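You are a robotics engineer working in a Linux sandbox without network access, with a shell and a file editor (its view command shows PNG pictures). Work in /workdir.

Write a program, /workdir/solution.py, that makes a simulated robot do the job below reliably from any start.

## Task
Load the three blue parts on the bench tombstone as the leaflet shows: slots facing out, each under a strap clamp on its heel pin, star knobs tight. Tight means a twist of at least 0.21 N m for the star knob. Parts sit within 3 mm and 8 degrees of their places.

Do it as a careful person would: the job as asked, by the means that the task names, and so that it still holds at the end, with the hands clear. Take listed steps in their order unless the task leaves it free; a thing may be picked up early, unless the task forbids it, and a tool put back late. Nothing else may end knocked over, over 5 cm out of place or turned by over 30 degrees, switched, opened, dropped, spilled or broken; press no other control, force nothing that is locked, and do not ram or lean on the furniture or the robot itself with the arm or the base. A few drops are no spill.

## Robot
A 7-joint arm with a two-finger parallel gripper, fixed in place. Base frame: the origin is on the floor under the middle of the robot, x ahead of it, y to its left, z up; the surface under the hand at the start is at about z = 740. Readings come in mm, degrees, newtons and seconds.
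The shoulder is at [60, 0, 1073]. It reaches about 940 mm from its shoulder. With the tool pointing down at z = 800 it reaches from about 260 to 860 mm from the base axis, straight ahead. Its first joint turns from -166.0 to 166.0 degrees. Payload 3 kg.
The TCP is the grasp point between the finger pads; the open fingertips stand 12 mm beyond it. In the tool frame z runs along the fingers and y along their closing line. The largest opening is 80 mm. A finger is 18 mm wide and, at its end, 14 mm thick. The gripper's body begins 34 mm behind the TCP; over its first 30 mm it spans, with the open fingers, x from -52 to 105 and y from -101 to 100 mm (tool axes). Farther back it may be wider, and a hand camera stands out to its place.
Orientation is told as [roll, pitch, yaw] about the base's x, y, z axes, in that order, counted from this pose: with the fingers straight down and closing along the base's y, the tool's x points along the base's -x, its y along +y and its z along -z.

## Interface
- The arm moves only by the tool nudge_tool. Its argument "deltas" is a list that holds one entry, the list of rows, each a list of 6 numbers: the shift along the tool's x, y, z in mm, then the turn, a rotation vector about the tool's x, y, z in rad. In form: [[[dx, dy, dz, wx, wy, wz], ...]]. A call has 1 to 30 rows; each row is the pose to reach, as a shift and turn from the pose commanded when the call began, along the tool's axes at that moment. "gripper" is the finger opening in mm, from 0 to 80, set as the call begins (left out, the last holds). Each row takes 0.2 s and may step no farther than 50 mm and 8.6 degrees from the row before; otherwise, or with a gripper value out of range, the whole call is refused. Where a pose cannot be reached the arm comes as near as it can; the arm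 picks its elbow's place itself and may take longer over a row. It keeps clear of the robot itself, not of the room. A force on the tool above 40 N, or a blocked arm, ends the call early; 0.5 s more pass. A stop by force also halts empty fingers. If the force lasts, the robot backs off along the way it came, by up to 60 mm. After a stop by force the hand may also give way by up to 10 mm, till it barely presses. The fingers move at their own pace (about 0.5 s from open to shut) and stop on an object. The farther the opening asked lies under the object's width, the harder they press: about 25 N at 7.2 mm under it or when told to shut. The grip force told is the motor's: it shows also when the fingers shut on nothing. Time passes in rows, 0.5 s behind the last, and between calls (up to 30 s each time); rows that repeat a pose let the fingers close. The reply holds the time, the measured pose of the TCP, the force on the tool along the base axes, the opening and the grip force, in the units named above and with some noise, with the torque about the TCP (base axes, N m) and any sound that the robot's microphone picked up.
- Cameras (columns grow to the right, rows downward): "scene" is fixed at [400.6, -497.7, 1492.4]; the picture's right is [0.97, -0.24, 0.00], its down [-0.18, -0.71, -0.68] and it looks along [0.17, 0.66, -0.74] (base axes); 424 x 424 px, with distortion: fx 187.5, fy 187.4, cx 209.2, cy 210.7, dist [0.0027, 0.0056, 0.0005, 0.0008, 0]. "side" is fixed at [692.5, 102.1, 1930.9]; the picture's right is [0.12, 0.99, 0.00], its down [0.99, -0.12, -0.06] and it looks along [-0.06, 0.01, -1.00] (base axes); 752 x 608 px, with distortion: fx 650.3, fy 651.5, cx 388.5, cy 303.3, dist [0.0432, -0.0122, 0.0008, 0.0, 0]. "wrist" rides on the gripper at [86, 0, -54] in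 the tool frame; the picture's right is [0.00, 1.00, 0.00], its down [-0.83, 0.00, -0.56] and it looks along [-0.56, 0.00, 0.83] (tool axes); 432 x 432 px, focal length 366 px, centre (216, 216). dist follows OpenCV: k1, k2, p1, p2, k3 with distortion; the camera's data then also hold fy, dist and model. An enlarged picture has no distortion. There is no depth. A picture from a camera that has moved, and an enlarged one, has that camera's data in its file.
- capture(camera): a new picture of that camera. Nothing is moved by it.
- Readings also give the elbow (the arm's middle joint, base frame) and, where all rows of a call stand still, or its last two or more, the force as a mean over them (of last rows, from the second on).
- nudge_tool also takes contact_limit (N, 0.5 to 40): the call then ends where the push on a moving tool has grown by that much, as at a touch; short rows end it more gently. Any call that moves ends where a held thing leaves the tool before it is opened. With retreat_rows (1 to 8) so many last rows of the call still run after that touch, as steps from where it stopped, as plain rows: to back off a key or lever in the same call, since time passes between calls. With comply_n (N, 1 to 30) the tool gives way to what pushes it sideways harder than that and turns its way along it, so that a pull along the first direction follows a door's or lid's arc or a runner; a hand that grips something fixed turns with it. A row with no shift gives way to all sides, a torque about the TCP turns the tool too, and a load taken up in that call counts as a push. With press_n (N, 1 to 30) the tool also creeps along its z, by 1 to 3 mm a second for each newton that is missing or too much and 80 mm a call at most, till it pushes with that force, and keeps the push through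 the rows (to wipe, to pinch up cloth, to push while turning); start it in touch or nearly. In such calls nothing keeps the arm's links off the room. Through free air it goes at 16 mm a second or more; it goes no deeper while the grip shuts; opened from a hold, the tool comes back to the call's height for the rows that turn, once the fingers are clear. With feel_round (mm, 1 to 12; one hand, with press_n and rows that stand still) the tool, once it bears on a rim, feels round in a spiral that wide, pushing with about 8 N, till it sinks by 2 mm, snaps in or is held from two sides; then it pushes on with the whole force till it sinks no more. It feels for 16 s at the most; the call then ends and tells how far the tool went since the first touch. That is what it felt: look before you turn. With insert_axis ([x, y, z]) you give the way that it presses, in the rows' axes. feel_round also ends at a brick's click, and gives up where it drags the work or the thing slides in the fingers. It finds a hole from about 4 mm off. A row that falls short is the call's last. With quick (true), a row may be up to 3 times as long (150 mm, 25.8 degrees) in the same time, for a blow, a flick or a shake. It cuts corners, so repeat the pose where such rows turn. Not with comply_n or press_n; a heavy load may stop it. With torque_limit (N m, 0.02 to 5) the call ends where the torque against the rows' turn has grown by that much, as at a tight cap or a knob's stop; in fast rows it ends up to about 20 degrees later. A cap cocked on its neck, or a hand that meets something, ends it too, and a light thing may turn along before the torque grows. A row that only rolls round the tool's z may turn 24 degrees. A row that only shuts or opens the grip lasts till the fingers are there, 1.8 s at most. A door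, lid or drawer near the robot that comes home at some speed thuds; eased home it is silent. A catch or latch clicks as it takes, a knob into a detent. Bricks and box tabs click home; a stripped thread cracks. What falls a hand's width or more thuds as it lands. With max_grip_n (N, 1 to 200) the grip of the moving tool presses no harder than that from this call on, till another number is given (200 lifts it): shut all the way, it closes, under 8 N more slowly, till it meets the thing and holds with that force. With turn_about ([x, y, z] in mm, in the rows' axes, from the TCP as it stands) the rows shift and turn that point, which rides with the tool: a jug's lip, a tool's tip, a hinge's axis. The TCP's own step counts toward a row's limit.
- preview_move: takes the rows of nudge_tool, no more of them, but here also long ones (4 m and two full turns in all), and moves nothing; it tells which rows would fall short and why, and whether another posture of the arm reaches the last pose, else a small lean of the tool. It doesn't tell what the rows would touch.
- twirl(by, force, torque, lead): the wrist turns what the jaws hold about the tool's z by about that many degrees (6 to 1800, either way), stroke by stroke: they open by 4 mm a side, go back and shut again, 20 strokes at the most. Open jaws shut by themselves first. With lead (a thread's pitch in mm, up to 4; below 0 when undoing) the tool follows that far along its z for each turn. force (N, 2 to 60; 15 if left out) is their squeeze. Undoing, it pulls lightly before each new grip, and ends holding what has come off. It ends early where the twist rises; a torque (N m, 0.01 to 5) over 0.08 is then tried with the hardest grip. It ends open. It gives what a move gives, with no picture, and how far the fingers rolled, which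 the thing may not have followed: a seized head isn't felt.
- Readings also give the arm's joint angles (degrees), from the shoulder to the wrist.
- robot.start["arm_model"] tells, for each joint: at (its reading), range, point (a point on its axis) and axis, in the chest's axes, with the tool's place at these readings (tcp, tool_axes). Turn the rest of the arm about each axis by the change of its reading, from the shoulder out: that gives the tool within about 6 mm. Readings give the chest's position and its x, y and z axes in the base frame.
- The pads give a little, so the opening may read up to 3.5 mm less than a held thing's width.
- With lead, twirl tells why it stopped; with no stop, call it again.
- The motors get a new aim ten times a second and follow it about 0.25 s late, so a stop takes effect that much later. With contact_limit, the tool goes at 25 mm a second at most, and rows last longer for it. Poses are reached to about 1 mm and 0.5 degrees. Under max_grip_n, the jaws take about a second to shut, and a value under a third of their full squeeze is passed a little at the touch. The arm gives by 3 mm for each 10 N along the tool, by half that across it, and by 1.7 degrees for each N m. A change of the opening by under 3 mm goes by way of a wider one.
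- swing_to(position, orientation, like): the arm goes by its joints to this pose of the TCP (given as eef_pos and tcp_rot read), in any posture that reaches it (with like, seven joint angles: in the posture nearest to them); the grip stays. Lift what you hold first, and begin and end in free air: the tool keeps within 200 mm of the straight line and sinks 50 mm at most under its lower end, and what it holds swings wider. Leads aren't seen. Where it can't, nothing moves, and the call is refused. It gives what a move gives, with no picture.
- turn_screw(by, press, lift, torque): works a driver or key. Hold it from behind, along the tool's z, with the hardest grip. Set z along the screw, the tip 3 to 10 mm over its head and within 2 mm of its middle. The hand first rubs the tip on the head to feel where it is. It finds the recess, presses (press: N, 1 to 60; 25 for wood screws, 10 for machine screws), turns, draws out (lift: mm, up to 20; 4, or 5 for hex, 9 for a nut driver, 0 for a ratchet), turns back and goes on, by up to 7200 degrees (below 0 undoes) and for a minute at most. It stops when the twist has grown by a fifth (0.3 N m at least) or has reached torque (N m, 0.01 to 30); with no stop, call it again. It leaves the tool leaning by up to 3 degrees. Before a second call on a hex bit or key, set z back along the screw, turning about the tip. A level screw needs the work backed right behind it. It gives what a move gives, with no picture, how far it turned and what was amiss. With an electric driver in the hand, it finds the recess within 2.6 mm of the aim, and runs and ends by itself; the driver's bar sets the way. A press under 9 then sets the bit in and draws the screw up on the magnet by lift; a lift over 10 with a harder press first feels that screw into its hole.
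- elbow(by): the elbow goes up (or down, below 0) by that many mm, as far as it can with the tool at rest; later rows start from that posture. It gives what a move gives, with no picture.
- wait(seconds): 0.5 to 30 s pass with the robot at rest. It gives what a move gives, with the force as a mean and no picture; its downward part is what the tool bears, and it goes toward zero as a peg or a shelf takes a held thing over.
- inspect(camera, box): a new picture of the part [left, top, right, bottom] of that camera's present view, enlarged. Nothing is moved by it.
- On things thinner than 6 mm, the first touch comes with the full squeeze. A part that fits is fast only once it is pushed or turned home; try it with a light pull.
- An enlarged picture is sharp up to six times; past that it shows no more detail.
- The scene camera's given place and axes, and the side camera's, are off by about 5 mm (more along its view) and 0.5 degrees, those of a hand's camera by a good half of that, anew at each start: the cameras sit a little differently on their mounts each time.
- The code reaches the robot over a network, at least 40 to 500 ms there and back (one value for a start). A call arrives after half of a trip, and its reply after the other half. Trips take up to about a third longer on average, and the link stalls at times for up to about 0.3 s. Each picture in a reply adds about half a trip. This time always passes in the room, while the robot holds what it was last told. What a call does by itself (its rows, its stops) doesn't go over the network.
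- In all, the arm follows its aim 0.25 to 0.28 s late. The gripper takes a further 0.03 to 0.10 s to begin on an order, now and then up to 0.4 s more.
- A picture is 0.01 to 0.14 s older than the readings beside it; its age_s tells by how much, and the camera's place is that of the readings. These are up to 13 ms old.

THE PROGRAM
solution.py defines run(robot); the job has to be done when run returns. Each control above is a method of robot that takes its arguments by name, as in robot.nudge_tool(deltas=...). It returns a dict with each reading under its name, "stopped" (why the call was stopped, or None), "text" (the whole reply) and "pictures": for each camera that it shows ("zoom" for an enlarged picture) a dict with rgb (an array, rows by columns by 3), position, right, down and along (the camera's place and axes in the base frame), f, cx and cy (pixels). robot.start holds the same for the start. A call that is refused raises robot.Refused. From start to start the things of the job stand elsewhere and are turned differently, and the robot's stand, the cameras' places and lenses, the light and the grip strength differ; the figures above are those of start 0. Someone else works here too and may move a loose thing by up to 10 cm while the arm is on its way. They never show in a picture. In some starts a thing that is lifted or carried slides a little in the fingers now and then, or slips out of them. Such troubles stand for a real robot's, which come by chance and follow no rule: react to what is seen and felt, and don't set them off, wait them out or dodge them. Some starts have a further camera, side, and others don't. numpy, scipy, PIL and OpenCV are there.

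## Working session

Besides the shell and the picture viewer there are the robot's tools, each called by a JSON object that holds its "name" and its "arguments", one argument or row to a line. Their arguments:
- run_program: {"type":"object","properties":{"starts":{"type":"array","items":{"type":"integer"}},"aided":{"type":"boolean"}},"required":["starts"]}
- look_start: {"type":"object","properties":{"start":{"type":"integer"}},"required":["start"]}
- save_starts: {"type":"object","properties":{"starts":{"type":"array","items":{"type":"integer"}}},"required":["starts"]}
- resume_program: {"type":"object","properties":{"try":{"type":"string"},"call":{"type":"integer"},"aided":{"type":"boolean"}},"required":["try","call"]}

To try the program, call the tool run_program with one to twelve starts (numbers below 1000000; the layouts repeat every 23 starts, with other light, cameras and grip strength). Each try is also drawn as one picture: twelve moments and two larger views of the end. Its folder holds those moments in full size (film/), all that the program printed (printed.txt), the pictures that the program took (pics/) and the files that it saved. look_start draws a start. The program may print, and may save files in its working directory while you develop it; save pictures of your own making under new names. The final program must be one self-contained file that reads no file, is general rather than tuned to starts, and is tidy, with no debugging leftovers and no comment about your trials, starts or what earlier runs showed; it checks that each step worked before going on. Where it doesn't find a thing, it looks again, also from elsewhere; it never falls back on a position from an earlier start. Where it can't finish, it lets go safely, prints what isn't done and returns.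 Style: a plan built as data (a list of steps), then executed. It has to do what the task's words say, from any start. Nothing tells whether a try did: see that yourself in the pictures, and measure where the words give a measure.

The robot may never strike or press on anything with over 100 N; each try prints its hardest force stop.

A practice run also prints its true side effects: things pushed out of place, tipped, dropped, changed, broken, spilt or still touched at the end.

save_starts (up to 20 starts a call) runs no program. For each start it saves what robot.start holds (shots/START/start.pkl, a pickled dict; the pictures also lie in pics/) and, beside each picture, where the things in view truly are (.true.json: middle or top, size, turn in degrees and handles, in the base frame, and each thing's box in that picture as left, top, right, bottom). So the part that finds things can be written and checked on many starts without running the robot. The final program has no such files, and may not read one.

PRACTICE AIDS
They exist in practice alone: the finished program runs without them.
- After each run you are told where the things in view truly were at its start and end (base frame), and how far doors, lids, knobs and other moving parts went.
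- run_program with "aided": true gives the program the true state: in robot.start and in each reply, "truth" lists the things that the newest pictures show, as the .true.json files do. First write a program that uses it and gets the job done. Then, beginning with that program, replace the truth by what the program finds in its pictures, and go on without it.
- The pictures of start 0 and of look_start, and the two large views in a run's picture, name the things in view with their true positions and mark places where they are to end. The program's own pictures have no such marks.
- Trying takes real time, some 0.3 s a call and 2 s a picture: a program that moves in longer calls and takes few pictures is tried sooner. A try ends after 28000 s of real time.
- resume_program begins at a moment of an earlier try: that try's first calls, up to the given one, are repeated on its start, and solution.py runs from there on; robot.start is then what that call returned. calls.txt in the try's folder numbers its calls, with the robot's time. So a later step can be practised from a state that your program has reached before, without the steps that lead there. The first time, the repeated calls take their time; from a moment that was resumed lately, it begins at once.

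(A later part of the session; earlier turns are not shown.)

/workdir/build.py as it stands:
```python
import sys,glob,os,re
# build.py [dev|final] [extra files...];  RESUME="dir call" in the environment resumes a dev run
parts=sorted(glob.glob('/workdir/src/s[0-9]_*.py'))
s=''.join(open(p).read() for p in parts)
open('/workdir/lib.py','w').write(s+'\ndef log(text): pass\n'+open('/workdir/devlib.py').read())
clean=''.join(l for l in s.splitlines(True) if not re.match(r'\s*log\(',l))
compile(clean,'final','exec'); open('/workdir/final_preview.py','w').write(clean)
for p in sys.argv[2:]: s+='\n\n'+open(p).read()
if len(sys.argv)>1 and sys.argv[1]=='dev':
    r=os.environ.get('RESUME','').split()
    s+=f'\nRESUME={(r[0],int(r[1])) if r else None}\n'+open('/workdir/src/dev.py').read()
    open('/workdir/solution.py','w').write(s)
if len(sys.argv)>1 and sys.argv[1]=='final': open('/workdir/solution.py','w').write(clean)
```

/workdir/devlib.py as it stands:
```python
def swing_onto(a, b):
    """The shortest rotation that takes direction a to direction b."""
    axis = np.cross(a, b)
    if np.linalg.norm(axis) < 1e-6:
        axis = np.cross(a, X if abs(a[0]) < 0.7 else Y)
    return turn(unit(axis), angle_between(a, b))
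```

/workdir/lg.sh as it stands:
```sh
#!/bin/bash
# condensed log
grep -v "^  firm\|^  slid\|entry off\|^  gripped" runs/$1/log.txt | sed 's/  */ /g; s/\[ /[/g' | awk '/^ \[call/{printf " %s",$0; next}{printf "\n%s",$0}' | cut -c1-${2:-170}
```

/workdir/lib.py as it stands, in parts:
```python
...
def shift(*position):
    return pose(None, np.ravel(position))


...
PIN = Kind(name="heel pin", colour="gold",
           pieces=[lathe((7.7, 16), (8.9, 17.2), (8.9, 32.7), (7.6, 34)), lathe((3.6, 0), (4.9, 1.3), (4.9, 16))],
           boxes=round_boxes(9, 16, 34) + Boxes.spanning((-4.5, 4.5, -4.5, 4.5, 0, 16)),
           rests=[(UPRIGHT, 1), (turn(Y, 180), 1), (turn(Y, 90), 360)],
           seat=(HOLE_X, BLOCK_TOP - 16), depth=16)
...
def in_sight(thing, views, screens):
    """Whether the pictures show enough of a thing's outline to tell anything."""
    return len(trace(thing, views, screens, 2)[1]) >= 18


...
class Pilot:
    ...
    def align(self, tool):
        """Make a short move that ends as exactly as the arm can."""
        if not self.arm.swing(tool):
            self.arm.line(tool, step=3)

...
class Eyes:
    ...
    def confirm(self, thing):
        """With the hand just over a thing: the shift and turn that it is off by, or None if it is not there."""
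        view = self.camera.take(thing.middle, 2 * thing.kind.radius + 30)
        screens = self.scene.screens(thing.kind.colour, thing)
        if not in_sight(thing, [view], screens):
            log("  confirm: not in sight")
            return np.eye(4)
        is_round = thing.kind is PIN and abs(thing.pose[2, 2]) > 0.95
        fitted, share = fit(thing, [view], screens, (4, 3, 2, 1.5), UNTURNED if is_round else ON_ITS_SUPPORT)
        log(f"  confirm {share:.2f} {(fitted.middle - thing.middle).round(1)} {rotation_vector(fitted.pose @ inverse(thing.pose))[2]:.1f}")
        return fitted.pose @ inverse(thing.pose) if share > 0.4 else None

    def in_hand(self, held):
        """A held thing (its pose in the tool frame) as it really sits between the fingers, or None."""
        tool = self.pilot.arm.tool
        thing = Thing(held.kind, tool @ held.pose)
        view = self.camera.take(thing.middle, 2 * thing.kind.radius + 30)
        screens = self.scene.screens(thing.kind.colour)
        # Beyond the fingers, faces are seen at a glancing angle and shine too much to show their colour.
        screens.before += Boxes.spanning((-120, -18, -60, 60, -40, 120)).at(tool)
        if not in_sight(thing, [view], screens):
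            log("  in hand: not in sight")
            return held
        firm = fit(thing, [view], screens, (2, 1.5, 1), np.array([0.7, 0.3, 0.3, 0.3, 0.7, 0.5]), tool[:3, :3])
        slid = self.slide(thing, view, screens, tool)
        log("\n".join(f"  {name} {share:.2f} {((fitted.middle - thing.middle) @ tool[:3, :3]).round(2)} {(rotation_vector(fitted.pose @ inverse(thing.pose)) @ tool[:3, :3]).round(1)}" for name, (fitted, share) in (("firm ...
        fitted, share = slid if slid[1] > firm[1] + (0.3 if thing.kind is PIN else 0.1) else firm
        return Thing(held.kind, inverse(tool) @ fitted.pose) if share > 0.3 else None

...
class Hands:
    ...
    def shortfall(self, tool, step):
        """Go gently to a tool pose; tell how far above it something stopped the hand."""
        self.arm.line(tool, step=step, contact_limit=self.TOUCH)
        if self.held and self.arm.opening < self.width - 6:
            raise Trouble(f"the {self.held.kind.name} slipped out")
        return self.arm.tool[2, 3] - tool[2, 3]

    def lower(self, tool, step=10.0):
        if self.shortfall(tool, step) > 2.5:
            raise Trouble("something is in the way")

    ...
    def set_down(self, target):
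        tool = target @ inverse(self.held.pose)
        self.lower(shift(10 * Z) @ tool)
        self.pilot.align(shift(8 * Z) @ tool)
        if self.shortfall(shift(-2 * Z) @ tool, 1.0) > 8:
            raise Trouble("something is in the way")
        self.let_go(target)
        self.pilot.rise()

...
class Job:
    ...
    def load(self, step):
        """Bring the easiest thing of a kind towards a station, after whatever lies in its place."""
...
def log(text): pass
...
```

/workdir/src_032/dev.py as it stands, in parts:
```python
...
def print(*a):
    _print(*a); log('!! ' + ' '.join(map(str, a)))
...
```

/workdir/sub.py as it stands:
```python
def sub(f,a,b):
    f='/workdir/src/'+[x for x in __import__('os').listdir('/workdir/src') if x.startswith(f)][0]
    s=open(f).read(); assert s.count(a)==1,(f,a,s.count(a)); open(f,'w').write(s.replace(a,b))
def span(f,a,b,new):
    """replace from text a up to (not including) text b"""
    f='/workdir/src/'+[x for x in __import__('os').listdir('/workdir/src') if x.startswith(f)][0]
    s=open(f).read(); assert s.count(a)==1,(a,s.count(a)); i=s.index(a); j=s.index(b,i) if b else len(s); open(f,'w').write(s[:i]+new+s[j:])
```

```bash
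cd /workdir && export OMP_NUM_THREADS=1 OPENBLAS_NUM_THREADS=1; python3 - <<'E'
from sub import *
sub('s7','''        if not in_sight(thing, [view], screens):
            log("  in hand: not in sight")
            return held
        firm =''','''        hidden = not in_sight(thing, [view], screens)
        firm =''')
sub('s7','''        fitted, share = slid if slid[1] > firm[1] + (0.3 if thing.kind is PIN else 0.1) else firm
''','''        fitted, share = slid if slid[1] > firm[1] + (0.3 if hidden or thing.kind is PIN else 0.1) else firm
        if hidden and share < 0.55:
            log("  in hand: not in sight")
            return held
''')
sub('s8','''        self.lower(shift(10 * Z) @ tool)
        self.pilot.align(shift(8 * Z) @ tool)
        if self.shortfall(shift(-2 * Z) @ tool, 1.0) > 8:
''','''        self.lower(shift(20 * Z) @ tool)
        self.pilot.align(shift(18 * Z) @ tool)
        if self.shortfall(shift(-2 * Z) @ tool, 1.0) > 18:
''')
E
python3 build.py dev; python3 -c "print([n%23 for n in range(184,196)])"
```

```text
[0, 1, 2, 3, 4, 5, 6, 7, 8, 9, 10, 11]
```

{"name": "run_program", "arguments": {
  "starts": [184,185,186,187,188,189,190,191,192,193,194,195]
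}}

```text
start 184: the program ran to its end; ended at 1291 s after 469 calls; force stops 0; side effects: none; picture: runs/033_start184/film.png
truly, at the start (base frame, mm): blue part middle [780.0, 286.0, 792.0], turned -103.0 degrees; heel pin middle [759.0, -91.0, 757.0], turned -56.0 degrees; strap clamp middle [505.0, 1.0, 748.0], turned 7.0 degrees; blue part middle [611.0, 483.0, 792.0], turned -86.0 degrees; heel pin middle [541.0, -400.0, 757.0], turned 15.0 degrees; strap clamp middle [404.0, -79.0, 748.0], turned -110.0 degrees; blue part middle [658.0, 397.0, 804.0], turned 86.0 degrees; heel pin middle [724.0, -172.0, 757.0], turned 29.0 degrees; strap clamp middle [755.0, -279.0, 748.0], turned 22.0 degrees; star knob middle [820.0, -163.0, 750.0], turned -80.0 degrees; star knob middle [831.0, -280.0, 750.0], turned -17.0 degrees; star knob middle [448.0, -176.0, 750.0], turned -90.0 degrees
truly, at the end (base frame, mm): blue part middle [635.0, 20.0, 850.0], turned -90.0 degrees; heel pin middle [696.0, 20.0, 889.0], turned -166.0 degrees; strap clamp middle [667.0, 20.0, 910.0], turned -90.0 degrees; blue part middle [636.0, 200.0, 850.0], turned -90.0 degrees; heel pin middle [696.0, 110.0, 889.0], turned -107.0 degrees; strap clamp middle [667.0, 200.0, 910.0], turned -90.0 degrees; blue part middle [636.0, 110.0, 850.0], turned -90.0 degrees; heel pin middle [696.0, 200.0, 889.0], turned 0.0 degrees; strap clamp middle [667.0, 109.0, 910.0], turned -90.0 degrees; star knob middle [666.0, 200.0, 928.0], turned 23.0 degrees; star knob middle [666.0, 20.0, 928.0], turned -95.0 degrees; star knob middle [666.0, 110.0, 928.0], turned 144.0 degrees
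The tombstone is loaded and the knobs are tight.

start 185: the program ran to its end; ended at 1645 s after 660 calls; force stops 0; side effects: none; picture: runs/033_start185/film.png
truly, at the start (base frame, mm): blue part middle [879.0, 345.0, 792.0], turned 102.0 degrees; heel pin middle [850.0, -321.0, 757.0], turned 117.0 degrees; strap clamp middle [490.0, -83.0, 748.0], turned 6.0 degrees; blue part middle [616.0, 387.0, 804.0], turned -31.0 degrees; heel pin middle [600.0, -103.0, 757.0], turned -148.0 degrees; strap clamp middle [753.0, -315.0, 748.0], turned 7.0 degrees; blue part middle [707.0, 449.0, 804.0], turned 122.0 degrees; heel pin middle [539.0, 29.0, 757.0], turned -158.0 degrees; strap clamp middle [648.0, -216.0, 748.0], turned -116.0 degrees; star knob middle [744.0, -229.0, 750.0], turned -24.0 degrees; star knob middle [816.0, 96.0, 750.0], turned -130.0 degrees; star knob middle [567.0, -346.0, 750.0], turned -49.0 degrees
truly, at the end (base frame, mm): blue part middle [686.0, 20.0, 850.0], turned -90.0 degrees; heel pin middle [818.0, -98.0, 757.0], turned -91.0 degrees; strap clamp middle [490.0, -83.0, 748.0], turned 6.0 degrees; blue part middle [685.0, 200.0, 850.0], turned -90.0 degrees; heel pin middle [582.0, -174.0, 749.0], turned 166.0 degrees; strap clamp middle [753.0, -315.0, 748.0], turned 7.0 degrees; blue part middle [686.0, 110.0, 850.0], turned -90.0 degrees; heel pin middle [460.0, 270.0, 749.0], turned -90.0 degrees; strap clamp middle [648.0, -216.0, 748.0], turned -116.0 degrees; star knob middle [744.0, -229.0, 750.0], turned -24.0 degrees; star knob middle [817.0, -64.0, 750.0], turned -130.0 degrees; star knob middle [567.0, -346.0, 750.0], turned -49.0 degrees
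load heel pin at the middle station: the heel pin did not come up well
load heel pin at the middle station: the heel pin did not come up well
load heel pin at the middle station: the arm was stopped on its way (the held thing left the tool; the commanded pose is now the measured one)
Not done: load heel pin at the middle station; load heel pin at the left station; load heel pin at the right station; inspect heel pin; load strap clamp at the middle station; load strap clamp at the left station; load strap clamp at the right station; inspect strap clamp; load star knob at the middle station; tighten star knob at the middle station; load star knob at the left station; tighten star knob at the left station; load star knob at the right station; tighten star knob at the right station; inspect star knob

start 186: the program ran to its end; ended at 1395 s after 472 calls; force stops 0; side effects: none; picture: runs/033_start186/film.png
truly, at the start (base frame, mm): blue part middle [726.0, -373.0, 792.0], turned 159.0 degrees; heel pin middle [481.0, -161.0, 757.0], turned 31.0 degrees; strap clamp middle [199.0, -617.0, 748.0], turned -85.0 degrees; blue part middle [732.0, -177.0, 792.0], turned -44.0 degrees; heel pin middle [424.0, -718.0, 757.0], turned 101.0 degrees; strap clamp middle [175.0, -497.0, 748.0], turned 52.0 degrees; blue part middle [775.0, -235.0, 792.0], turned 122.0 degrees; heel pin middle [663.0, -355.0, 757.0], turned 97.0 degrees; strap clamp middle [338.0, -619.0, 748.0], turned -145.0 degrees; star knob middle [249.0, -677.0, 750.0], turned -38.0 degrees; star knob middle [463.0, -609.0, 750.0], turned -69.0 degrees; star knob middle [614.0, -420.0, 750.0], turned 38.0 degrees
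truly, at the end (base frame, mm): blue part middle [463.0, -364.0, 850.0], turned -135.0 degrees; heel pin middle [570.0, -344.0, 889.0], turned 8.0 degrees; strap clamp middle [549.0, -322.0, 910.0], turned -135.0 degrees; blue part middle [591.0, -237.0, 850.0], turned -135.0 degrees; heel pin middle [634.0, -280.0, 889.0], turned -55.0 degrees; strap clamp middle [486.0, -387.0, 910.0], turned -135.0 degrees; blue part middle [527.0, -301.0, 850.0], turned -135.0 degrees; heel pin middle [506.0, -407.0, 889.0], turned -61.0 degrees; strap clamp middle [612.0, -259.0, 910.0], turned -134.0 degrees; star knob middle [549.0, -322.0, 928.0], turned 88.0 degrees; star knob middle [612.0, -259.0, 928.0], turned 34.0 degrees; star knob middle [485.0, -386.0, 928.0], turned 92.0 degrees
The tombstone is loaded and the knobs are tight.

start 187: the program ran to its end; ended at 1640 s after 587 calls; force stops 0; side effects: none; picture: runs/033_start187/film.png
truly, at the start (base frame, mm): blue part middle [666.0, 388.0, 792.0], turned 1.0 degrees; heel pin middle [497.0, -427.0, 757.0], turned -110.0 degrees; strap clamp middle [688.0, -345.0, 748.0], turned 48.0 degrees; blue part middle [650.0, 203.0, 792.0], turned 5.0 degrees; heel pin middle [526.0, -159.0, 757.0], turned 118.0 degrees; strap clamp middle [459.0, -28.0, 748.0], turned 34.0 degrees; blue part middle [478.0, 299.0, 766.0], turned -76.0 degrees; heel pin middle [767.0, 55.0, 757.0], turned -63.0 degrees; strap clamp middle [735.0, -461.0, 748.0], turned 80.0 degrees; star knob middle [782.0, -244.0, 750.0], turned 122.0 degrees; star knob middle [499.0, -224.0, 750.0], turned 97.0 degrees; star knob middle [611.0, -184.0, 750.0], turned -133.0 degrees
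truly, at the end (base frame, mm): blue part middle [636.0, 100.0, 850.0], turned 90.0 degrees; heel pin middle [696.0, 10.0, 889.0], turned 92.0 degrees; strap clamp middle [666.0, 11.0, 910.0], turned -90.0 degrees; blue part middle [635.0, 10.0, 850.0], turned -90.0 degrees; heel pin middle [696.0, 100.0, 889.0], turned -6.0 degrees; strap clamp middle [666.0, 100.0, 910.0], turned -90.0 degrees; blue part middle [636.0, -80.0, 850.0], turned 90.0 degrees; heel pin middle [696.0, -80.0, 889.0], turned -59.0 degrees; strap clamp middle [668.0, -80.0, 910.0], turned -90.0 degrees; star knob middle [666.0, 100.0, 928.0], turned -102.0 degrees; star knob middle [666.0, 10.0, 928.0], turned -41.0 degrees; star knob middle [666.0, -80.0, 928.0], turned -95.0 degrees
load blue part at the middle station: the blue part did not come up well
load blue part at the left station: the blue part is not where it was
load star knob at the left station: the star knob did not come up well
The tombstone is loaded and the knobs are tight.

start 188: the program ran to its end; ended at 1924 s after 708 calls; force stops 0; side effects: none; picture: runs/033_start188/film.png
truly, at the start (base frame, mm): blue part middle [753.0, 539.0, 766.0], turned 80.0 degrees; heel pin middle [744.0, -93.0, 757.0], turned -112.0 degrees; strap clamp middle [534.0, 151.0, 748.0], turned -25.0 degrees; blue part middle [514.0, 238.0, 792.0], turned -55.0 degrees; heel pin middle [773.0, -284.0, 757.0], turned 163.0 degrees; strap clamp middle [496.0, 21.0, 748.0], turned 147.0 degrees; blue part middle [828.0, 369.0, 792.0], turned 33.0 degrees; heel pin middle [814.0, 61.0, 757.0], turned 30.0 degrees; strap clamp middle [495.0, -316.0, 748.0], turned -26.0 degrees; star knob middle [814.0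, -189.0, 750.0], turned 120.0 degrees; star knob middle [795.0, 1.0, 750.0], turned 51.0 degrees; star knob middle [705.0, -160.0, 750.0], turned 52.0 degrees
truly, at the end (base frame, mm): blue part middle [636.0, 20.0, 850.0], turned 90.0 degrees; heel pin middle [696.0, 200.0, 889.0], turned -3.0 degrees; strap clamp middle [667.0, 19.0, 910.0], turned -90.0 degrees; blue part middle [635.0, 110.0, 850.0], turned -90.0 degrees; heel pin middle [696.0, 110.0, 889.0], turned 104.0 degrees; strap clamp middle [668.0, 200.0, 910.0], turned -90.0 degrees; blue part middle [635.0, 200.0, 850.0], turned 90.0 degrees; heel pin middle [696.0, 20.0, 889.0], turned -38.0 degrees; strap clamp middle [666.0, 110.0, 910.0], turned -90.0 degrees; star knob middle [666.0, 110.0, 928.0], turned -93.0 degrees; star knob middle [666.0, 20.0, 928.0], turned 149.0 degrees; star knob middle [666.0, 200.0, 928.0], turned 87.0 degrees
load blue part at the left station: the arm was stopped on its way (the held thing left the tool; the commanded pose is now the measured one)
load blue part at the right station: the arm was stopped on its way (the held thing left the tool; the commanded pose is now the measured one)
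load heel pin at the left station: the arm was stopped on its way (the held thing left the tool; the commanded pose is now the measured one)
The tombstone is loaded and the knobs are tight.

start 189: the program ran to its end; ended at 1727 s after 648 calls; force stops 0; side effects: none; picture: runs/033_start189/film.png
truly, at the start (base frame, mm): blue part middle [504.0, 333.0, 792.0], turned -63.0 degrees; heel pin middle [628.0, -245.0, 757.0], turned 104.0 degrees; strap clamp middle [709.0, -472.0, 748.0], turned -24.0 degrees; blue part middle [534.0, 122.0, 792.0], turned -47.0 degrees; heel pin middle [692.0, -138.0, 757.0], turned -175.0 degrees; strap clamp middle [658.0, -298.0, 748.0], turned 105.0 degrees; blue part middle [582.0, 300.0, 792.0], turned -179.0 degrees; heel pin middle [735.0, -275.0, 757.0], turned -7.0 degrees; strap clamp middle [790.0, -75.0, 748.0], turned 163.0 degrees; star knob middle [407.0, -170.0, 750.0], turned -55.0 degrees; star knob middle [627.0, -425.0, 750.0], turned -12.0 degrees; star knob middle [772.0, -164.0, 750.0], turned -6.0 degrees
truly, at the end (base frame, mm): blue part middle [636.0, 60.0, 850.0], turned -90.0 degrees; heel pin middle [696.0, 60.0, 889.0], turned -75.0 degrees; strap clamp middle [667.0, 151.0, 910.0], turned -90.0 degrees; blue part middle [635.0, -30.0, 850.0], turned -90.0 degrees; heel pin middle [696.0, -30.0, 889.0], turned 67.0 degrees; strap clamp middle [667.0, 60.0, 910.0], turned -90.0 degrees; blue part middle [635.0, 150.0, 850.0], turned -90.0 degrees; heel pin middle [696.0, 150.0, 889.0], turned -50.0 degrees; strap clamp middle [668.0, -30.0, 910.0], turned -90.0 degrees; star knob middle [666.0, 150.0, 928.0], turned -38.0 degrees; star knob middle [666.0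, 60.0, 928.0], turned 141.0 degrees; star knob middle [666.0, -30.0, 928.0], turned -98.0 degrees
load blue part at the left station: the arm was stopped on its way (the held thing left the tool; the commanded pose is now the measured one)
load blue part at the left station: the blue part slipped out
load strap clamp at the left station: the strap clamp did not come up well
The tombstone is loaded and the knobs are tight.

start 190: the program ran to its end; ended at 1642 s after 643 calls; force stops 0; side effects: none; picture: runs/033_start190/film.png
truly, at the start (base frame, mm): blue part middle [867.0, 374.0, 754.0], turned 108.0 degrees; heel pin middle [513.0, -359.0, 757.0], turned 166.0 degrees; strap clamp middle [634.0, -337.0, 748.0], turned -161.0 degrees; blue part middle [686.0, 445.0, 754.0], turned -1.0 degrees; heel pin middle [813.0, -264.0, 757.0], turned 69.0 degrees; strap clamp middle [523.0, -263.0, 748.0], turned 143.0 degrees; blue part middle [813.0, 61.0, 792.0], turned 168.0 degrees; heel pin middle [585.0, -422.0, 757.0], turned -179.0 degrees; strap clamp middle [421.0, -322.0, 748.0], turned -132.0 degrees; star knob middle [634.0, -530.0, 750.0], turned -27.0 degrees; star knob middle [759.0, -334.0, 750.0], turned -43.0 degrees; star knob middle [719.0, -422.0, 750.0], turned 51.0 degrees
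truly, at the end (base frame, mm): blue part middle [636.0, -80.0, 850.0], turned 90.0 degrees; heel pin middle [696.0, 10.0, 889.0], turned 154.0 degrees; strap clamp middle [667.0, 100.0, 910.0], turned -90.0 degrees; blue part middle [636.0, 10.0, 850.0], turned 90.0 degrees; heel pin middle [696.0, -80.0, 889.0], turned 55.0 degrees; strap clamp middle [666.0, -80.0, 910.0], turned -90.0 degrees; blue part middle [636.0, 100.0, 850.0], turned 90.0 degrees; heel pin middle [696.0, 100.0, 889.0], turned 33.0 degrees; strap clamp middle [667.0, 10.0, 910.0], turned -90.0 degrees; star knob middle [666.0, 10.0, 928.0], turned 73.0 degrees; star knob middle [666.0, 100.0, 928.0], turned 74.0 degrees; star knob middle [666.0, -80.0, 928.0], turned 14.0 degrees
load blue part at the middle station: the blue part slipped out
load blue part at the middle station: the blue part did not come up well
load star knob at the middle station: the star knob is not where it was
load star knob at the right station: the star knob did not come up well
The tombstone is loaded and the knobs are tight.

start 191: the program ran to its end; ended at 1403 s after 495 calls; force stops 0; side effects: none; picture: runs/033_start191/film.png
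truly, at the start (base frame, mm): blue part middle [680.0, 261.0, 804.0], turned -18.0 degrees; heel pin middle [613.0, -533.0, 757.0], turned 25.0 degrees; strap clamp middle [703.0, -390.0, 748.0], turned 47.0 degrees; blue part middle [518.0, 40.0, 792.0], turned -138.0 degrees; heel pin middle [810.0, -236.0, 757.0], turned -142.0 degrees; strap clamp middle [449.0, -177.0, 748.0], turned 22.0 degrees; blue part middle [805.0, 95.0, 792.0], turned 144.0 degrees; heel pin middle [675.0, -553.0, 757.0], turned -118.0 degrees; strap clamp middle [790.0, -465.0, 748.0], turned -83.0 degrees; star knob middle [539.0, -384.0, 750.0], turned 52.0 degrees; star knob middle [645.0, -480.0, 750.0], turned -78.0 degrees; star knob middle [802.0, -403.0, 750.0], turned 89.0 degrees
truly, at the end (base frame, mm): blue part middle [636.0, -130.0, 850.0], turned -90.0 degrees; heel pin middle [696.0, -40.0, 889.0], turned -34.0 degrees; strap clamp middle [667.0, 50.0, 910.0], turned -90.0 degrees; blue part middle [635.0, 50.0, 850.0], turned -90.0 degrees; heel pin middle [696.0, -130.0, 889.0], turned -41.0 degrees; strap clamp middle [668.0, -40.0, 910.0], turned -90.0 degrees; blue part middle [635.0, -40.0, 850.0], turned -91.0 degrees; heel pin middle [696.0, 50.0, 889.0], turned 62.0 degrees; strap clamp middle [667.0, -130.0, 910.0], turned -90.0 degrees; star knob middle [666.0, -40.0, 928.0], turned -164.0 degrees; star knob middle [666.0, 50.0, 928.0], turned 136.0 degrees; star knob middle [666.0, -130.0, 928.0], turned 78.0 degrees
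The tombstone is loaded and the knobs are tight.

start 192: the program ran to its end; ended at 1405 s after 471 calls; force stops 0; side effects: none; picture: runs/033_start192/film.png
truly, at the start (base frame, mm): blue part middle [727.0, -120.0, 792.0], turned 38.0 degrees; heel pin middle [795.0, -344.0, 757.0], turned -93.0 degrees; strap clamp middle [541.0, -584.0, 748.0], turned 57.0 degrees; blue part middle [862.0, -37.0, 792.0], turned -71.0 degrees; heel pin middle [580.0, -552.0, 757.0], turned -65.0 degrees; strap clamp middle [359.0, -582.0, 748.0], turned 38.0 degrees; blue part middle [730.0, -8.0, 792.0], turned -48.0 degrees; heel pin middle [749.0, -370.0, 757.0], turned 53.0 degrees; strap clamp middle [358.0, -464.0, 748.0], turned 175.0 degrees; star knob middle [682.0, -459.0, 750.0], turned 94.0 degrees; star knob middle [322.0, -719.0, 750.0], turned 101.0 degrees; star knob middle [336.0, -347.0, 750.0], turned -76.0 degrees
truly, at the end (base frame, mm): blue part middle [598.0, -301.0, 850.0], turned -135.0 degrees; heel pin middle [641.0, -344.0, 889.0], turned -123.0 degrees; strap clamp middle [684.0, -259.0, 910.0], turned -135.0 degrees; blue part middle [534.0, -365.0, 850.0], turned -135.0 degrees; heel pin middle [704.0, -280.0, 889.0], turned -15.0 degrees; strap clamp middle [620.0, -324.0, 910.0], turned -135.0 degrees; blue part middle [662.0, -237.0, 850.0], turned -135.0 degrees; heel pin middle [577.0, -407.0, 889.0], turned -102.0 degrees; strap clamp middle [556.0, -386.0, 910.0], turned -135.0 degrees; star knob middle [556.0, -386.0, 928.0], turned 155.0 degrees; star knob middle [619.0, -322.0, 928.0], turned 150.0 degrees; star knob middle [683.0, -259.0, 928.0], turned 153.0 degrees
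The tombstone is loaded and the knobs are tight.

start 193: the program ran to its end; ended at 1340 s after 458 calls; force stops 0; side effects: none; picture: runs/033_start193/film.png
truly, at the start (base frame, mm): blue part middle [776.0, 348.0, 792.0], turned 127.0 degrees; heel pin middle [750.0, -520.0, 757.0], turned -50.0 degrees; strap clamp middle [470.0, -236.0, 748.0], turned 34.0 degrees; blue part middle [481.0, 98.0, 792.0], turned -155.0 degrees; heel pin middle [626.0, -255.0, 757.0], turned -108.0 degrees; strap clamp middle [481.0, -529.0, 748.0], turned -27.0 degrees; blue part middle [558.0, 279.0, 804.0], turned -49.0 degrees; heel pin middle [795.0, 142.0, 757.0], turned 31.0 degrees; strap clamp middle [539.0, -330.0, 748.0], turned 95.0 degrees; star knob middle [734.0, -211.0, 750.0], turned 139.0 degrees; star knob middle [730.0, -97.0, 750.0], turned -127.0 degrees; star knob middle [674.0, -317.0, 750.0], turned -67.0 degrees
truly, at the end (base frame, mm): blue part middle [585.0, -80.0, 850.0], turned -90.0 degrees; heel pin middle [646.0, -80.0, 889.0], turned 125.0 degrees; strap clamp middle [616.0, 10.0, 910.0], turned -90.0 degrees; blue part middle [585.0, 10.0, 850.0], turned -90.0 degrees; heel pin middle [646.0, 100.0, 889.0], turned 170.0 degrees; strap clamp middle [617.0, 100.0, 910.0], turned -90.0 degrees; blue part middle [586.0, 100.0, 850.0], turned -90.0 degrees; heel pin middle [646.0, 10.0, 889.0], turned 112.0 degrees; strap clamp middle [618.0, -79.0, 910.0], turned -90.0 degrees; star knob middle [616.0, 100.0, 928.0], turned 77.0 degrees; star knob middle [616.0, -80.0, 928.0], turned 137.0 degrees; star knob middle [616.0, 10.0, 928.0], turned 13.0 degrees
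The tombstone is loaded and the knobs are tight.

start 194: the program ran to its end; ended at 2120 s after 741 calls; force stops 0; side effects: none; picture: runs/033_start194/film.png
truly, at the start (base frame, mm): blue part middle [556.0, 488.0, 792.0], turned 27.0 degrees; heel pin middle [721.0, -169.0, 757.0], turned -30.0 degrees; strap clamp middle [544.0, 92.0, 748.0], turned -170.0 degrees; blue part middle [789.0, 277.0, 792.0], turned 52.0 degrees; heel pin middle [419.0, -197.0, 757.0], turned 93.0 degrees; strap clamp middle [676.0, -271.0, 748.0], turned -61.0 degrees; blue part middle [863.0, 333.0, 766.0], turned 162.0 degrees; heel pin middle [729.0, -84.0, 757.0], turned -113.0 degrees; strap clamp middle [646.0, -437.0, 748.0], turned 95.0 degrees; star knob middle [814.0, 77.0, 750.0], turned 137.0 degrees; star knob middle [841.0, -285.0, 750.0], turned 56.0 degrees; star knob middle [810.0, -58.0, 750.0], turned 43.0 degrees
truly, at the end (base frame, mm): blue part middle [636.0, 110.0, 850.0], turned -90.0 degrees; heel pin middle [696.0, 200.0, 889.0], turned -78.0 degrees; strap clamp middle [666.0, 20.0, 910.0], turned -90.0 degrees; blue part middle [635.0, 200.0, 850.0], turned 90.0 degrees; heel pin middle [696.0, 110.0, 889.0], turned -19.0 degrees; strap clamp middle [667.0, 199.0, 910.0], turned -90.0 degrees; blue part middle [636.0, 20.0, 850.0], turned 90.0 degrees; heel pin middle [696.0, 20.0, 889.0], turned -34.0 degrees; strap clamp middle [668.0, 110.0, 910.0], turned -90.0 degrees; star knob middle [666.0, 20.0, 928.0], turned 136.0 degrees; star knob middle [666.0, 200.0, 928.0], turned 16.0 degrees; star knob middle [666.0, 110.0, 928.0], turned -106.0 degrees
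load blue part at the left station: the arm was stopped on its way (the held thing left the tool; the commanded pose is now the measured one)
load strap clamp at the left station: the arm was stopped on its way (the held thing left the tool; the commanded pose is now the measured one)
load star knob at the right station: the arm was stopped on its way (the held thing left the tool; the commanded pose is now the measured one)
The tombstone is loaded and the knobs are tight.

start 195: the program ran to its end; ended at 1567 s after 589 calls; force stops 0; side effects: none; picture: runs/033_start195/film.png
truly, at the start (base frame, mm): blue part middle [612.0, 301.0, 804.0], turned 99.0 degrees; heel pin middle [423.0, -238.0, 757.0], turned -179.0 degrees; strap clamp middle [477.0, -539.0, 748.0], turned -51.0 degrees; blue part middle [783.0, 192.0, 792.0], turned -107.0 degrees; heel pin middle [734.0, -22.0, 757.0], turned -71.0 degrees; strap clamp middle [532.0, -416.0, 748.0], turned -109.0 degrees; blue part middle [736.0, 375.0, 754.0], turned 4.0 degrees; heel pin middle [812.0, 24.0, 757.0], turned 1.0 degrees; strap clamp middle [734.0, -382.0, 748.0], turned 7.0 degrees; star knob middle [611.0, -232.0, 750.0], turned -127.0 degrees; star knob middle [398.0, -143.0, 750.0], turned 171.0 degrees; star knob middle [496.0, -178.0, 750.0], turned 98.0 degrees
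truly, at the end (base frame, mm): blue part middle [585.0, -40.0, 850.0], turned -91.0 degrees; heel pin middle [646.0, -40.0, 889.0], turned 78.0 degrees; strap clamp middle [617.0, -130.0, 910.0], turned -90.0 degrees; blue part middle [586.0, -130.0, 850.0], turned 90.0 degrees; heel pin middle [646.0, -130.0, 889.0], turned -115.0 degrees; strap clamp middle [617.0, 51.0, 910.0], turned -90.0 degrees; blue part middle [585.0, 50.0, 850.0], turned 90.0 degrees; heel pin middle [646.0, 50.0, 889.0], turned -155.0 degrees; strap clamp middle [617.0, -39.0, 910.0], turned -90.0 degrees; star knob middle [616.0, -40.0, 928.0], turned -99.0 degrees; star knob middle [616.0, -130.0, 928.0], turned -40.0 degrees; star knob middle [616.0, 50.0, 928.0], turned -100.0 degrees
load blue part at the left station: the blue part slipped out
The tombstone is loaded and the knobs are tight.
```

```bash
cd /workdir && export OMP_NUM_THREADS=1 OPENBLAS_NUM_THREADS=1; cp -r src src_033; grep -l CRASH runs/033*/log.txt; ./lg.sh 033_start185 230 | grep -v "^ blue part [-0-9]\|^ confirm" | awk '/^clear/{f=1} f' | cut -c1-200
```

```text
clear (273 s)  [call 140]
 clearing star knob
 dragging star knob by [0. -160. 0.]
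clear (325 s)  [call 156]
load heel pin at the middle station (325 s)  [call 156]
 heel pin at [539. 29.2 757. ] cost 1.0 lean 0 grasp [-0. 0. 32.]
!! load heel pin at the middle station: the heel pin did not come up well
load heel pin at the middle station (377 s)  [call 171]
survey pin [599 -103 757] 0 | pin [849 -320 757] 0 | lamp [490 -83 748] 0 | lamp [753 -315 748] 0 | lamp [648 -217 748] 0 | knob [743 -229 751] 0 | knob [816 -64 751] 0 | knob [567 -346 751] 0 | pin [
load heel pin at the middle station (415 s)  [call 198]
 heel pin at [599.9 -103.1 757. ] cost 1.0 lean 0 grasp [-0. 0. 32.]
!! load heel pin at the middle station: the heel pin did not come up well
load heel pin at the middle station (458 s)  [call 211]
survey pin [849 -320 757] 0 | lamp [490 -83 748] 0 | lamp [753 -315 748] 0 | lamp [648 -217 748] 0 | knob [744 -229 751] 0 | knob [816 -64 751] 0 | knob [567 -346 751] 0 | pin [473 17 749] 90 | pin [5
load heel pin at the middle station (495 s)  [call 238]
 heel pin at [849.3 -320.4 757. ] cost 2.3 lean 23 grasp [2.7 0. 31.5]
!! load heel pin at the middle station: the arm was stopped on its way (the held thing left the tool; the commanded pose is now the measured one)
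load heel pin at the middle station (544 s)  [call 252]
survey lamp [490 -83 748] 0 | lamp [753 -315 748] 0 | lamp [648 -217 748] 0 | knob [743 -229 751] 0 | knob [816 -64 751] 0 | knob [566 -346 751] 0 | pin [473 17 749] 90 | pin [581 -173 749] 90 | pin [
load heel pin at the middle station (582 s)  [call 279]
 heel pin at [473.2 16.4 748.9] cost 33.2 lean 0 grasp [-4.5 0. 25. ]
 staging at [445. 261. 749.]
load heel pin at the middle station (652 s)  [call 300]
 heel pin at [459.7 270.3 748.9] cost 33.2 lean 0 grasp [-4.5 0. 25. ]
 staging at [443. 270. 749.]
load heel pin at the middle station (711 s)  [call 321]
 heel pin at [459.9 272.5 748.9] cost 33.2 lean 0 grasp [-4.5 0. 25. ]
 staging at [443. 270. 749.]
load heel pin at the middle station (767 s)  [call 342]
 heel pin at [459.4 270.7 748.9] cost 33.2 lean 0 grasp [-4.5 0. 25. ]
 staging at [443. 270. 749.]
load heel pin at the middle station (826 s)  [call 363]
 heel pin at [459.1 268.5 748.9] cost 33.2 lean 0 grasp [-4.5 0. 25. ]
 staging at [443. 270. 753.]
load heel pin at the middle station (883 s)  [call 384]
 heel pin at [461.1 268.1 748.9] cost 33.2 lean 0 grasp [-4.5 0. 25. ]
 staging at [443. 270. 749.]
load heel pin at the middle station (942 s)  [call 405]
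 heel pin at [460.7 270.3 748.9] cost 33.2 lean 0 grasp [-4.5 0. 25. ]
 staging at [443. 270. 749.]
load heel pin at the middle station (1001 s)  [call 426]
 heel pin at [459.9 269.8 748.9] cost 33.2 lean 0 grasp [-4.5 0. 25. ]
 staging at [443. 270. 753.]
load heel pin at the middle station (1063 s)  [call 447]
 heel pin at [459.5 270.3 748.9] cost 33.2 lean 0 grasp [-4.5 0. 25. ]
 staging at [443. 270. 749.]
load heel pin at the middle station (1121 s)  [call 468]
 heel pin at [460. 269.8 748.9] cost 33.2 lean 0 grasp [-4.5 0. 25. ]
 staging at [443. 270. 749.]
load heel pin at the middle station (1179 s)  [call 489]
 heel pin at [460.1 269.4 748.9] cost 33.2 lean 0 grasp [-4.5 0. 25. ]
 staging at [443. 270. 749.]
load heel pin at the middle station (1237 s)  [call 510]
 heel pin at [460.1 269.5 748.9] cost 33.2 lean 0 grasp [-4.5 0. 25. ]
 staging at [443. 270. 749.]
load heel pin at the middle station (1294 s)  [call 531]
 heel pin at [459.9 269.6 748.9] cost 33.2 lean 0 grasp [-4.5 0. 25. ]
 staging at [443. 270. 749.]
load heel pin at the middle station (1351 s)  [call 552]
 heel pin at [460.1 269.8 748.9] cost 33.2 lean 0 grasp [-4.5 0. 25. ]
 staging at [443. 270. 749.]
load heel pin at the middle station (1407 s)  [call 573]
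 heel pin at [461.8 269.5 748.9] cost 33.2 lean 0 grasp [-4.5 0. 25. ]
 staging at [443. 270. 749.]
load heel pin at the middle station (1465 s)  [call 594]
 heel pin at [458.9 269.6 748.9] cost 33.2 lean 0 grasp [-4.5 0. 25. ]
 staging at [443. 270. 749.]
load heel pin at the middle station (1524 s)  [call 615]
 heel pin at [460.8 269.8 748.9] cost 33.2 lean 0 grasp [-4.5 0. 25. ]
 staging at [443. 270. 749.]
load heel pin at the middle station (1582 s)  [call 636]
 heel pin at [459.7 270.1 748.9] cost 33.2 lean 0 grasp [-4.5 0. 25. ]
 staging at [443. 270. 749.]
withdraw (1641 s)  [call 657]
!! Not done: load heel pin at the middle station; load heel pin at the left station; load heel pin at the right station; inspect heel pin; load strap clamp at the middle station; load strap clamp at t
```

```bash
cd /workdir && cat t30.py; cat devlib.py; sed -n 150,230p src/s1_geometry.py; python3 - <<'E'
import pickle,numpy as np
B=pickle.load(open('benches.pkl','rb'))
for n in sorted(B): b=B[n][0]; print(n,b[:3,3].round(),round(np.degrees(np.arctan2(b[1,0],b[0,0]))),end=' | ')
E
```

```text
"""Dry run: drop one thing at random near where it lay, and see whether the planner gets it to its station."""
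from t12 import *
import lib, copy
from mont import mont
def settle(kind,T):
    rests=[r for r,_ in kind.rests]+([turn(Y,-90),turn(X,-90),turn(X,180)] if kind is PART else [])
    up=T[2,:3]
    if kind in(PIN,KNOB):
        tilt=angle_between(up,Z); t=min((0,90,180),key=lambda a:abs(a-tilt)); h=unit(up*[1,1,0]+1e-9*X); want=h*np.sin(np.radians(t))+Z*np.cos(np.radians(t))
    else: want=min((r[2,:3] for r in rests),key=lambda u:angle_between(u,up))
    R=pose(T[:3,:3])@swing_onto(want,up)
    return kind.resting(R,moved(T,kind.middle)*[1,1,0]+740*Z)
class Dry(Job):
    def __init__(s,arm,S):
        s.scene=S; s.planner=Planner(arm.kinematics,S); s.eyes=s.hands=s; s.o=[]; s.finished=set()
    def examine(s,*a): pass
    def survey(s,*a): pass
    def take(s,p): s.scene.things.remove(p.thing); s.p=p
    def drag(s,th,a,q,b): th.pose=settle(th.kind,b@inverse(a)@th.pose); s.o.append(f'drag{distance(a,b):.0f}')
    def deliver(s,st):
        p=s.p; k=p.thing.kind; T,q,final=s.planner.best_place(k,st,p.grasp); l=lambda T:round(float(angle_between(T[:3,2],-Z)))
        s.o.append(f"{k.name[-5:] if st is None else ''}[{l(p.tool)}>{l(T@p.grasp.frames[0])} t{angle_between(p.thing.pose[:3,2],Z):.0f}>{angle_between(T[:3,2],Z):.0f}]")
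        s.scene.things.append(Thing(k,T if final else settle(k,T),st if final else None))
def case(seed,free=False,kind=None,ri=None):
    g=np.random.default_rng(seed); n=int(g.integers(23)); arm,S=full_scene(n)
    kind=kind or KINDS[g.integers(4)]; 
    for k in KINDS[:KINDS.index(kind)]:
        for th,st in zip(S.loose(k),STATIONS): th.pose=S.place_for(k,st); th.station=st
    L=S.loose(kind); th=L[g.integers(3)]; done=int(g.integers(3))
    for o,st in zip([o for o in L if o is not th][:done],STATIONS): o.pose=S.place_for(kind,st); o.station=st
    ri=int(g.integers(len(kind.rests))) if ri is None else ri
    if kind is STRAP and ri==4 and not free: ri=1
    rest=kind.rests[ri][0]@(turn(Z,180) if kind is PART and g.random()<.5 else UPRIGHT); ob=S.obstacles(th,table=False); m=th.middle
    while 1:
        spot=np.r_[m[:2]+g.normal(0,70,2),740] if not free else Planner.free_spot(type('P',(),dict(scene=S,kinematics=arm.kinematics)),th)
        T=kind.resting(turn(Z,g.uniform(0,360))@rest,spot)
        if kind.boxes.at(T).gaps(ob).min()>0: break
    th.pose=T
    return n,arm,S,kind,th,ri,STATIONS[done]
def one(seed,**kw):
    n,arm,S,kind,th,ri,st=case(seed,**kw); J=Dry(arm,S); step=Step('load',kind,st); where=moved(inverse(S.bench),th.middle).round(); r=np.linalg.norm(th.middle[:2]-[60,0]); t=time.time(); ok='FAIL loop'
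    try:
        for _ in range(10):
            todo=[q for q in (Step('load',kind,x) for x in STATIONS) if not J.is_done(q)]
            if not todo: ok='ok'; break
            J.load(todo[0])
    except Trouble as e: ok='FAIL '+str(e)
    print(seed,f'L{n}',kind.name[-5:],'rest',ri,where[:2],f'r{r:.0f} {time.time()-t:.0f}s',ok,' '.join(J.o),flush=True)
if __name__=='__main__':
    if sys.argv[1]=='free':
        for k in KINDS:
            for ri in range(len(k.rests)): one(ri,free=True,kind=k,ri=ri)
    else:
        for s in (range(*map(int,sys.argv[1].split(':'))) if ':' in sys.argv[1] else map(int,sys.argv[1:])): one(s)
def swing_onto(a, b):
    """The shortest rotation that takes direction a to direction b."""
    axis = np.cross(a, b)
    if np.linalg.norm(axis) < 1e-6:
        axis = np.cross(a, X if abs(a[0]) < 0.7 else Y)
    return turn(unit(axis), angle_between(a, b))


        axes = self.frames[:, :3, :3]
        start = (origin - self.frames[:, None, :3, 3]) @ axes
        way = (targets - origin) @ axes + 1e-9
        low, high = (-self.halves[:, None] - start) / way, (self.halves[:, None] - start) / way
        enter, leave = np.minimum(low, high).max(2), np.maximum(low, high).min(2)
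        return np.where((enter < leave) & (enter > 0), enter, np.inf).min(0)


def ring(radius, z, count=24):
    angles = np.linspace(0, 2 * np.pi, count, endpoint=False)
    return np.c_[radius * np.cos(angles), radius * np.sin(angles), np.full(count, z)]


def lathe(*profile):
    return np.vstack([ring(radius, z) for radius, z in profile])


def bevelled(boxes, bevel):
    return list(np.concatenate([boxes.grown(-bevel * (1 - axis)).corners() for axis in np.eye(3)], 1))


def extruded(half_width, *profile):
    return np.array([[x, y, z] for y in (-half_width, half_width) for x, z in profile], float)


# ---------------------------------------------------------------- the hand

DOWN = pose(np.diag([-1.0, 1.0, -1.0]))
CAMERA_MOUNT = pose(np.array([[0, 1, 0], [-0.8272, 0, -0.5619], [-0.5619, 0, 0.8272]]).T, (86, 0, -54))
CAMERA_PITCH = 34.2
FINGERTIP = 12.0
FULL_OPENING = 80.0
HAND_BODY = (Boxes.spanning((-21, 21, -101, 101, -50, -34), (-32, 32, -104, 104, -126, -50),
                            (-52, -20, -17, 17, -77, -37), (30, 80, -6, 6, -96, -60),
                            (-46, 46, -46, 46, -265, -100), (-45, 45, -102, -40, -148, -102))
             + Boxes.spanning((-13, 13, -14, 14, -24, -1)).at(CAMERA_MOUNT))


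def fingers(opening):
    spans = []
    for side in (-1, 1):
        inner = side * opening / 2
        spans += [(-9.5, 9.5, inner, inner + side * 14, -12, FINGERTIP),
                  (-10.5, 10.5, inner + side * 5, inner + side * 26, -36, -12)]
    return Boxes.spanning(*spans)


# ---------------------------------------------------------------- the bench
# The bench frame has its origin on the table under the middle of the tombstone's
# loading face; x runs into the tombstone and z up.

TABLE_HEIGHT = 740.0
STATION_NAMES = {0.0: "middle", 90.0: "left", -90.0: "right"}    # by their y
STATIONS = tuple(STATION_NAMES)
BLOCK_TOP, LEDGE_TOP, DOWEL_TOP, STUD_TOP = 147.0, 58.0, 74.0, 186.0
DOWEL_X, STUD_X, HOLE_X = -14.7, 15.8, 45.8

BLOCK = Boxes.spanning((0, 65.6, -134.4, 134.4, 0, BLOCK_TOP))
LEDGE = Boxes.spanning((-36, 0, -134.4, 134.4, 0, LEDGE_TOP))
PLATE = Boxes.spanning((-61, 89.6, -150.6, 150.6, 0, 38))
PALLET = Boxes.spanning((-80, 100, -174.8, 174.8, 0, 20))
RACKS = Boxes.spanning((-80.4, 100, -251.3, -219.6, 0, 21.5), (-84, 143, 256, 344, 0, 12))
PEGS = Boxes.spanning(*[(x - 6, x + 6, 294, 306, 12, 26) for x in (-40, 30, 100)])
DOWELS = Boxes.spanning(*[(DOWEL_X - 6, DOWEL_X + 6, y - 6, y + 6, LEDGE_TOP, DOWEL_TOP) for y in STATIONS])
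STUDS = Boxes.spanning(*[(STUD_X - 4, STUD_X + 4, y - 4, y + 4, BLOCK_TOP, STUD_TOP) for y in STATIONS])
SCREW_HEADS = Boxes.spanning((-56, -45, -141, 141, 38, 42))
FIXTURE = BLOCK + LEDGE + PLATE + PALLET + RACKS
TABLE = Boxes.spanning((-380, 440, -615, 615, -60, 0))

# The leaflet's frame: x runs up the slanted board from the middle of its foot.
LEAFLET = Boxes.spanning((-4, 308, -220, 220, -130, 7))
LEAFLET_SLOPE = 60.0
# Its large drawings: from and to along x, from and to along y, darkness.
LEAFLET_DRAWINGS = [(35, 105, -195, -57, 1.0), (30, 70, -42, 91, 1.0), (70, 110, -15, 70, 1.0),
                    (30, 80, 110, 192, 0.5), (117, 141, 104, 128, 1.0),
                    *[(164, 210, y - 42, y + 42, 0.5) for y in (-150, -50, 50, 150)]]
0 [650. 110. 740.] 0 | 1 [700. 110. 740.] 0 | 2 [ 537. -311.  740.] -45 | 3 [650.  10. 740.] 0 | 4 [650. 110. 740.] 0 | 5 [650.  60. 740.] 0 | 6 [650.  10. 740.] 0 | 7 [650. -40. 741.] 0 | 8 [ 608. -311.  741.] -45 | 9 [600.  10. 740.] 0 | 10 [650. 110. 740.] 0 | 11 [600. -40. 740.] 0 | 12 [ 502. -417.  741.] -45 | 13 [600.  60. 741.] 0 | 14 [600.  60. 740.] 0 | 15 [650. 110. 740.] 0 | 16 [600. 110. 740.] 0 | 17 [650. -40. 740.] 0 | 18 [600.  60. 740.] 0 | 19 [650. 110. 741.] 0 | 20 [650. 110. 740.] 0 | 21 [600. 160. 740.] 0 | 22 [600. -40. 740.] 0 | 
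```

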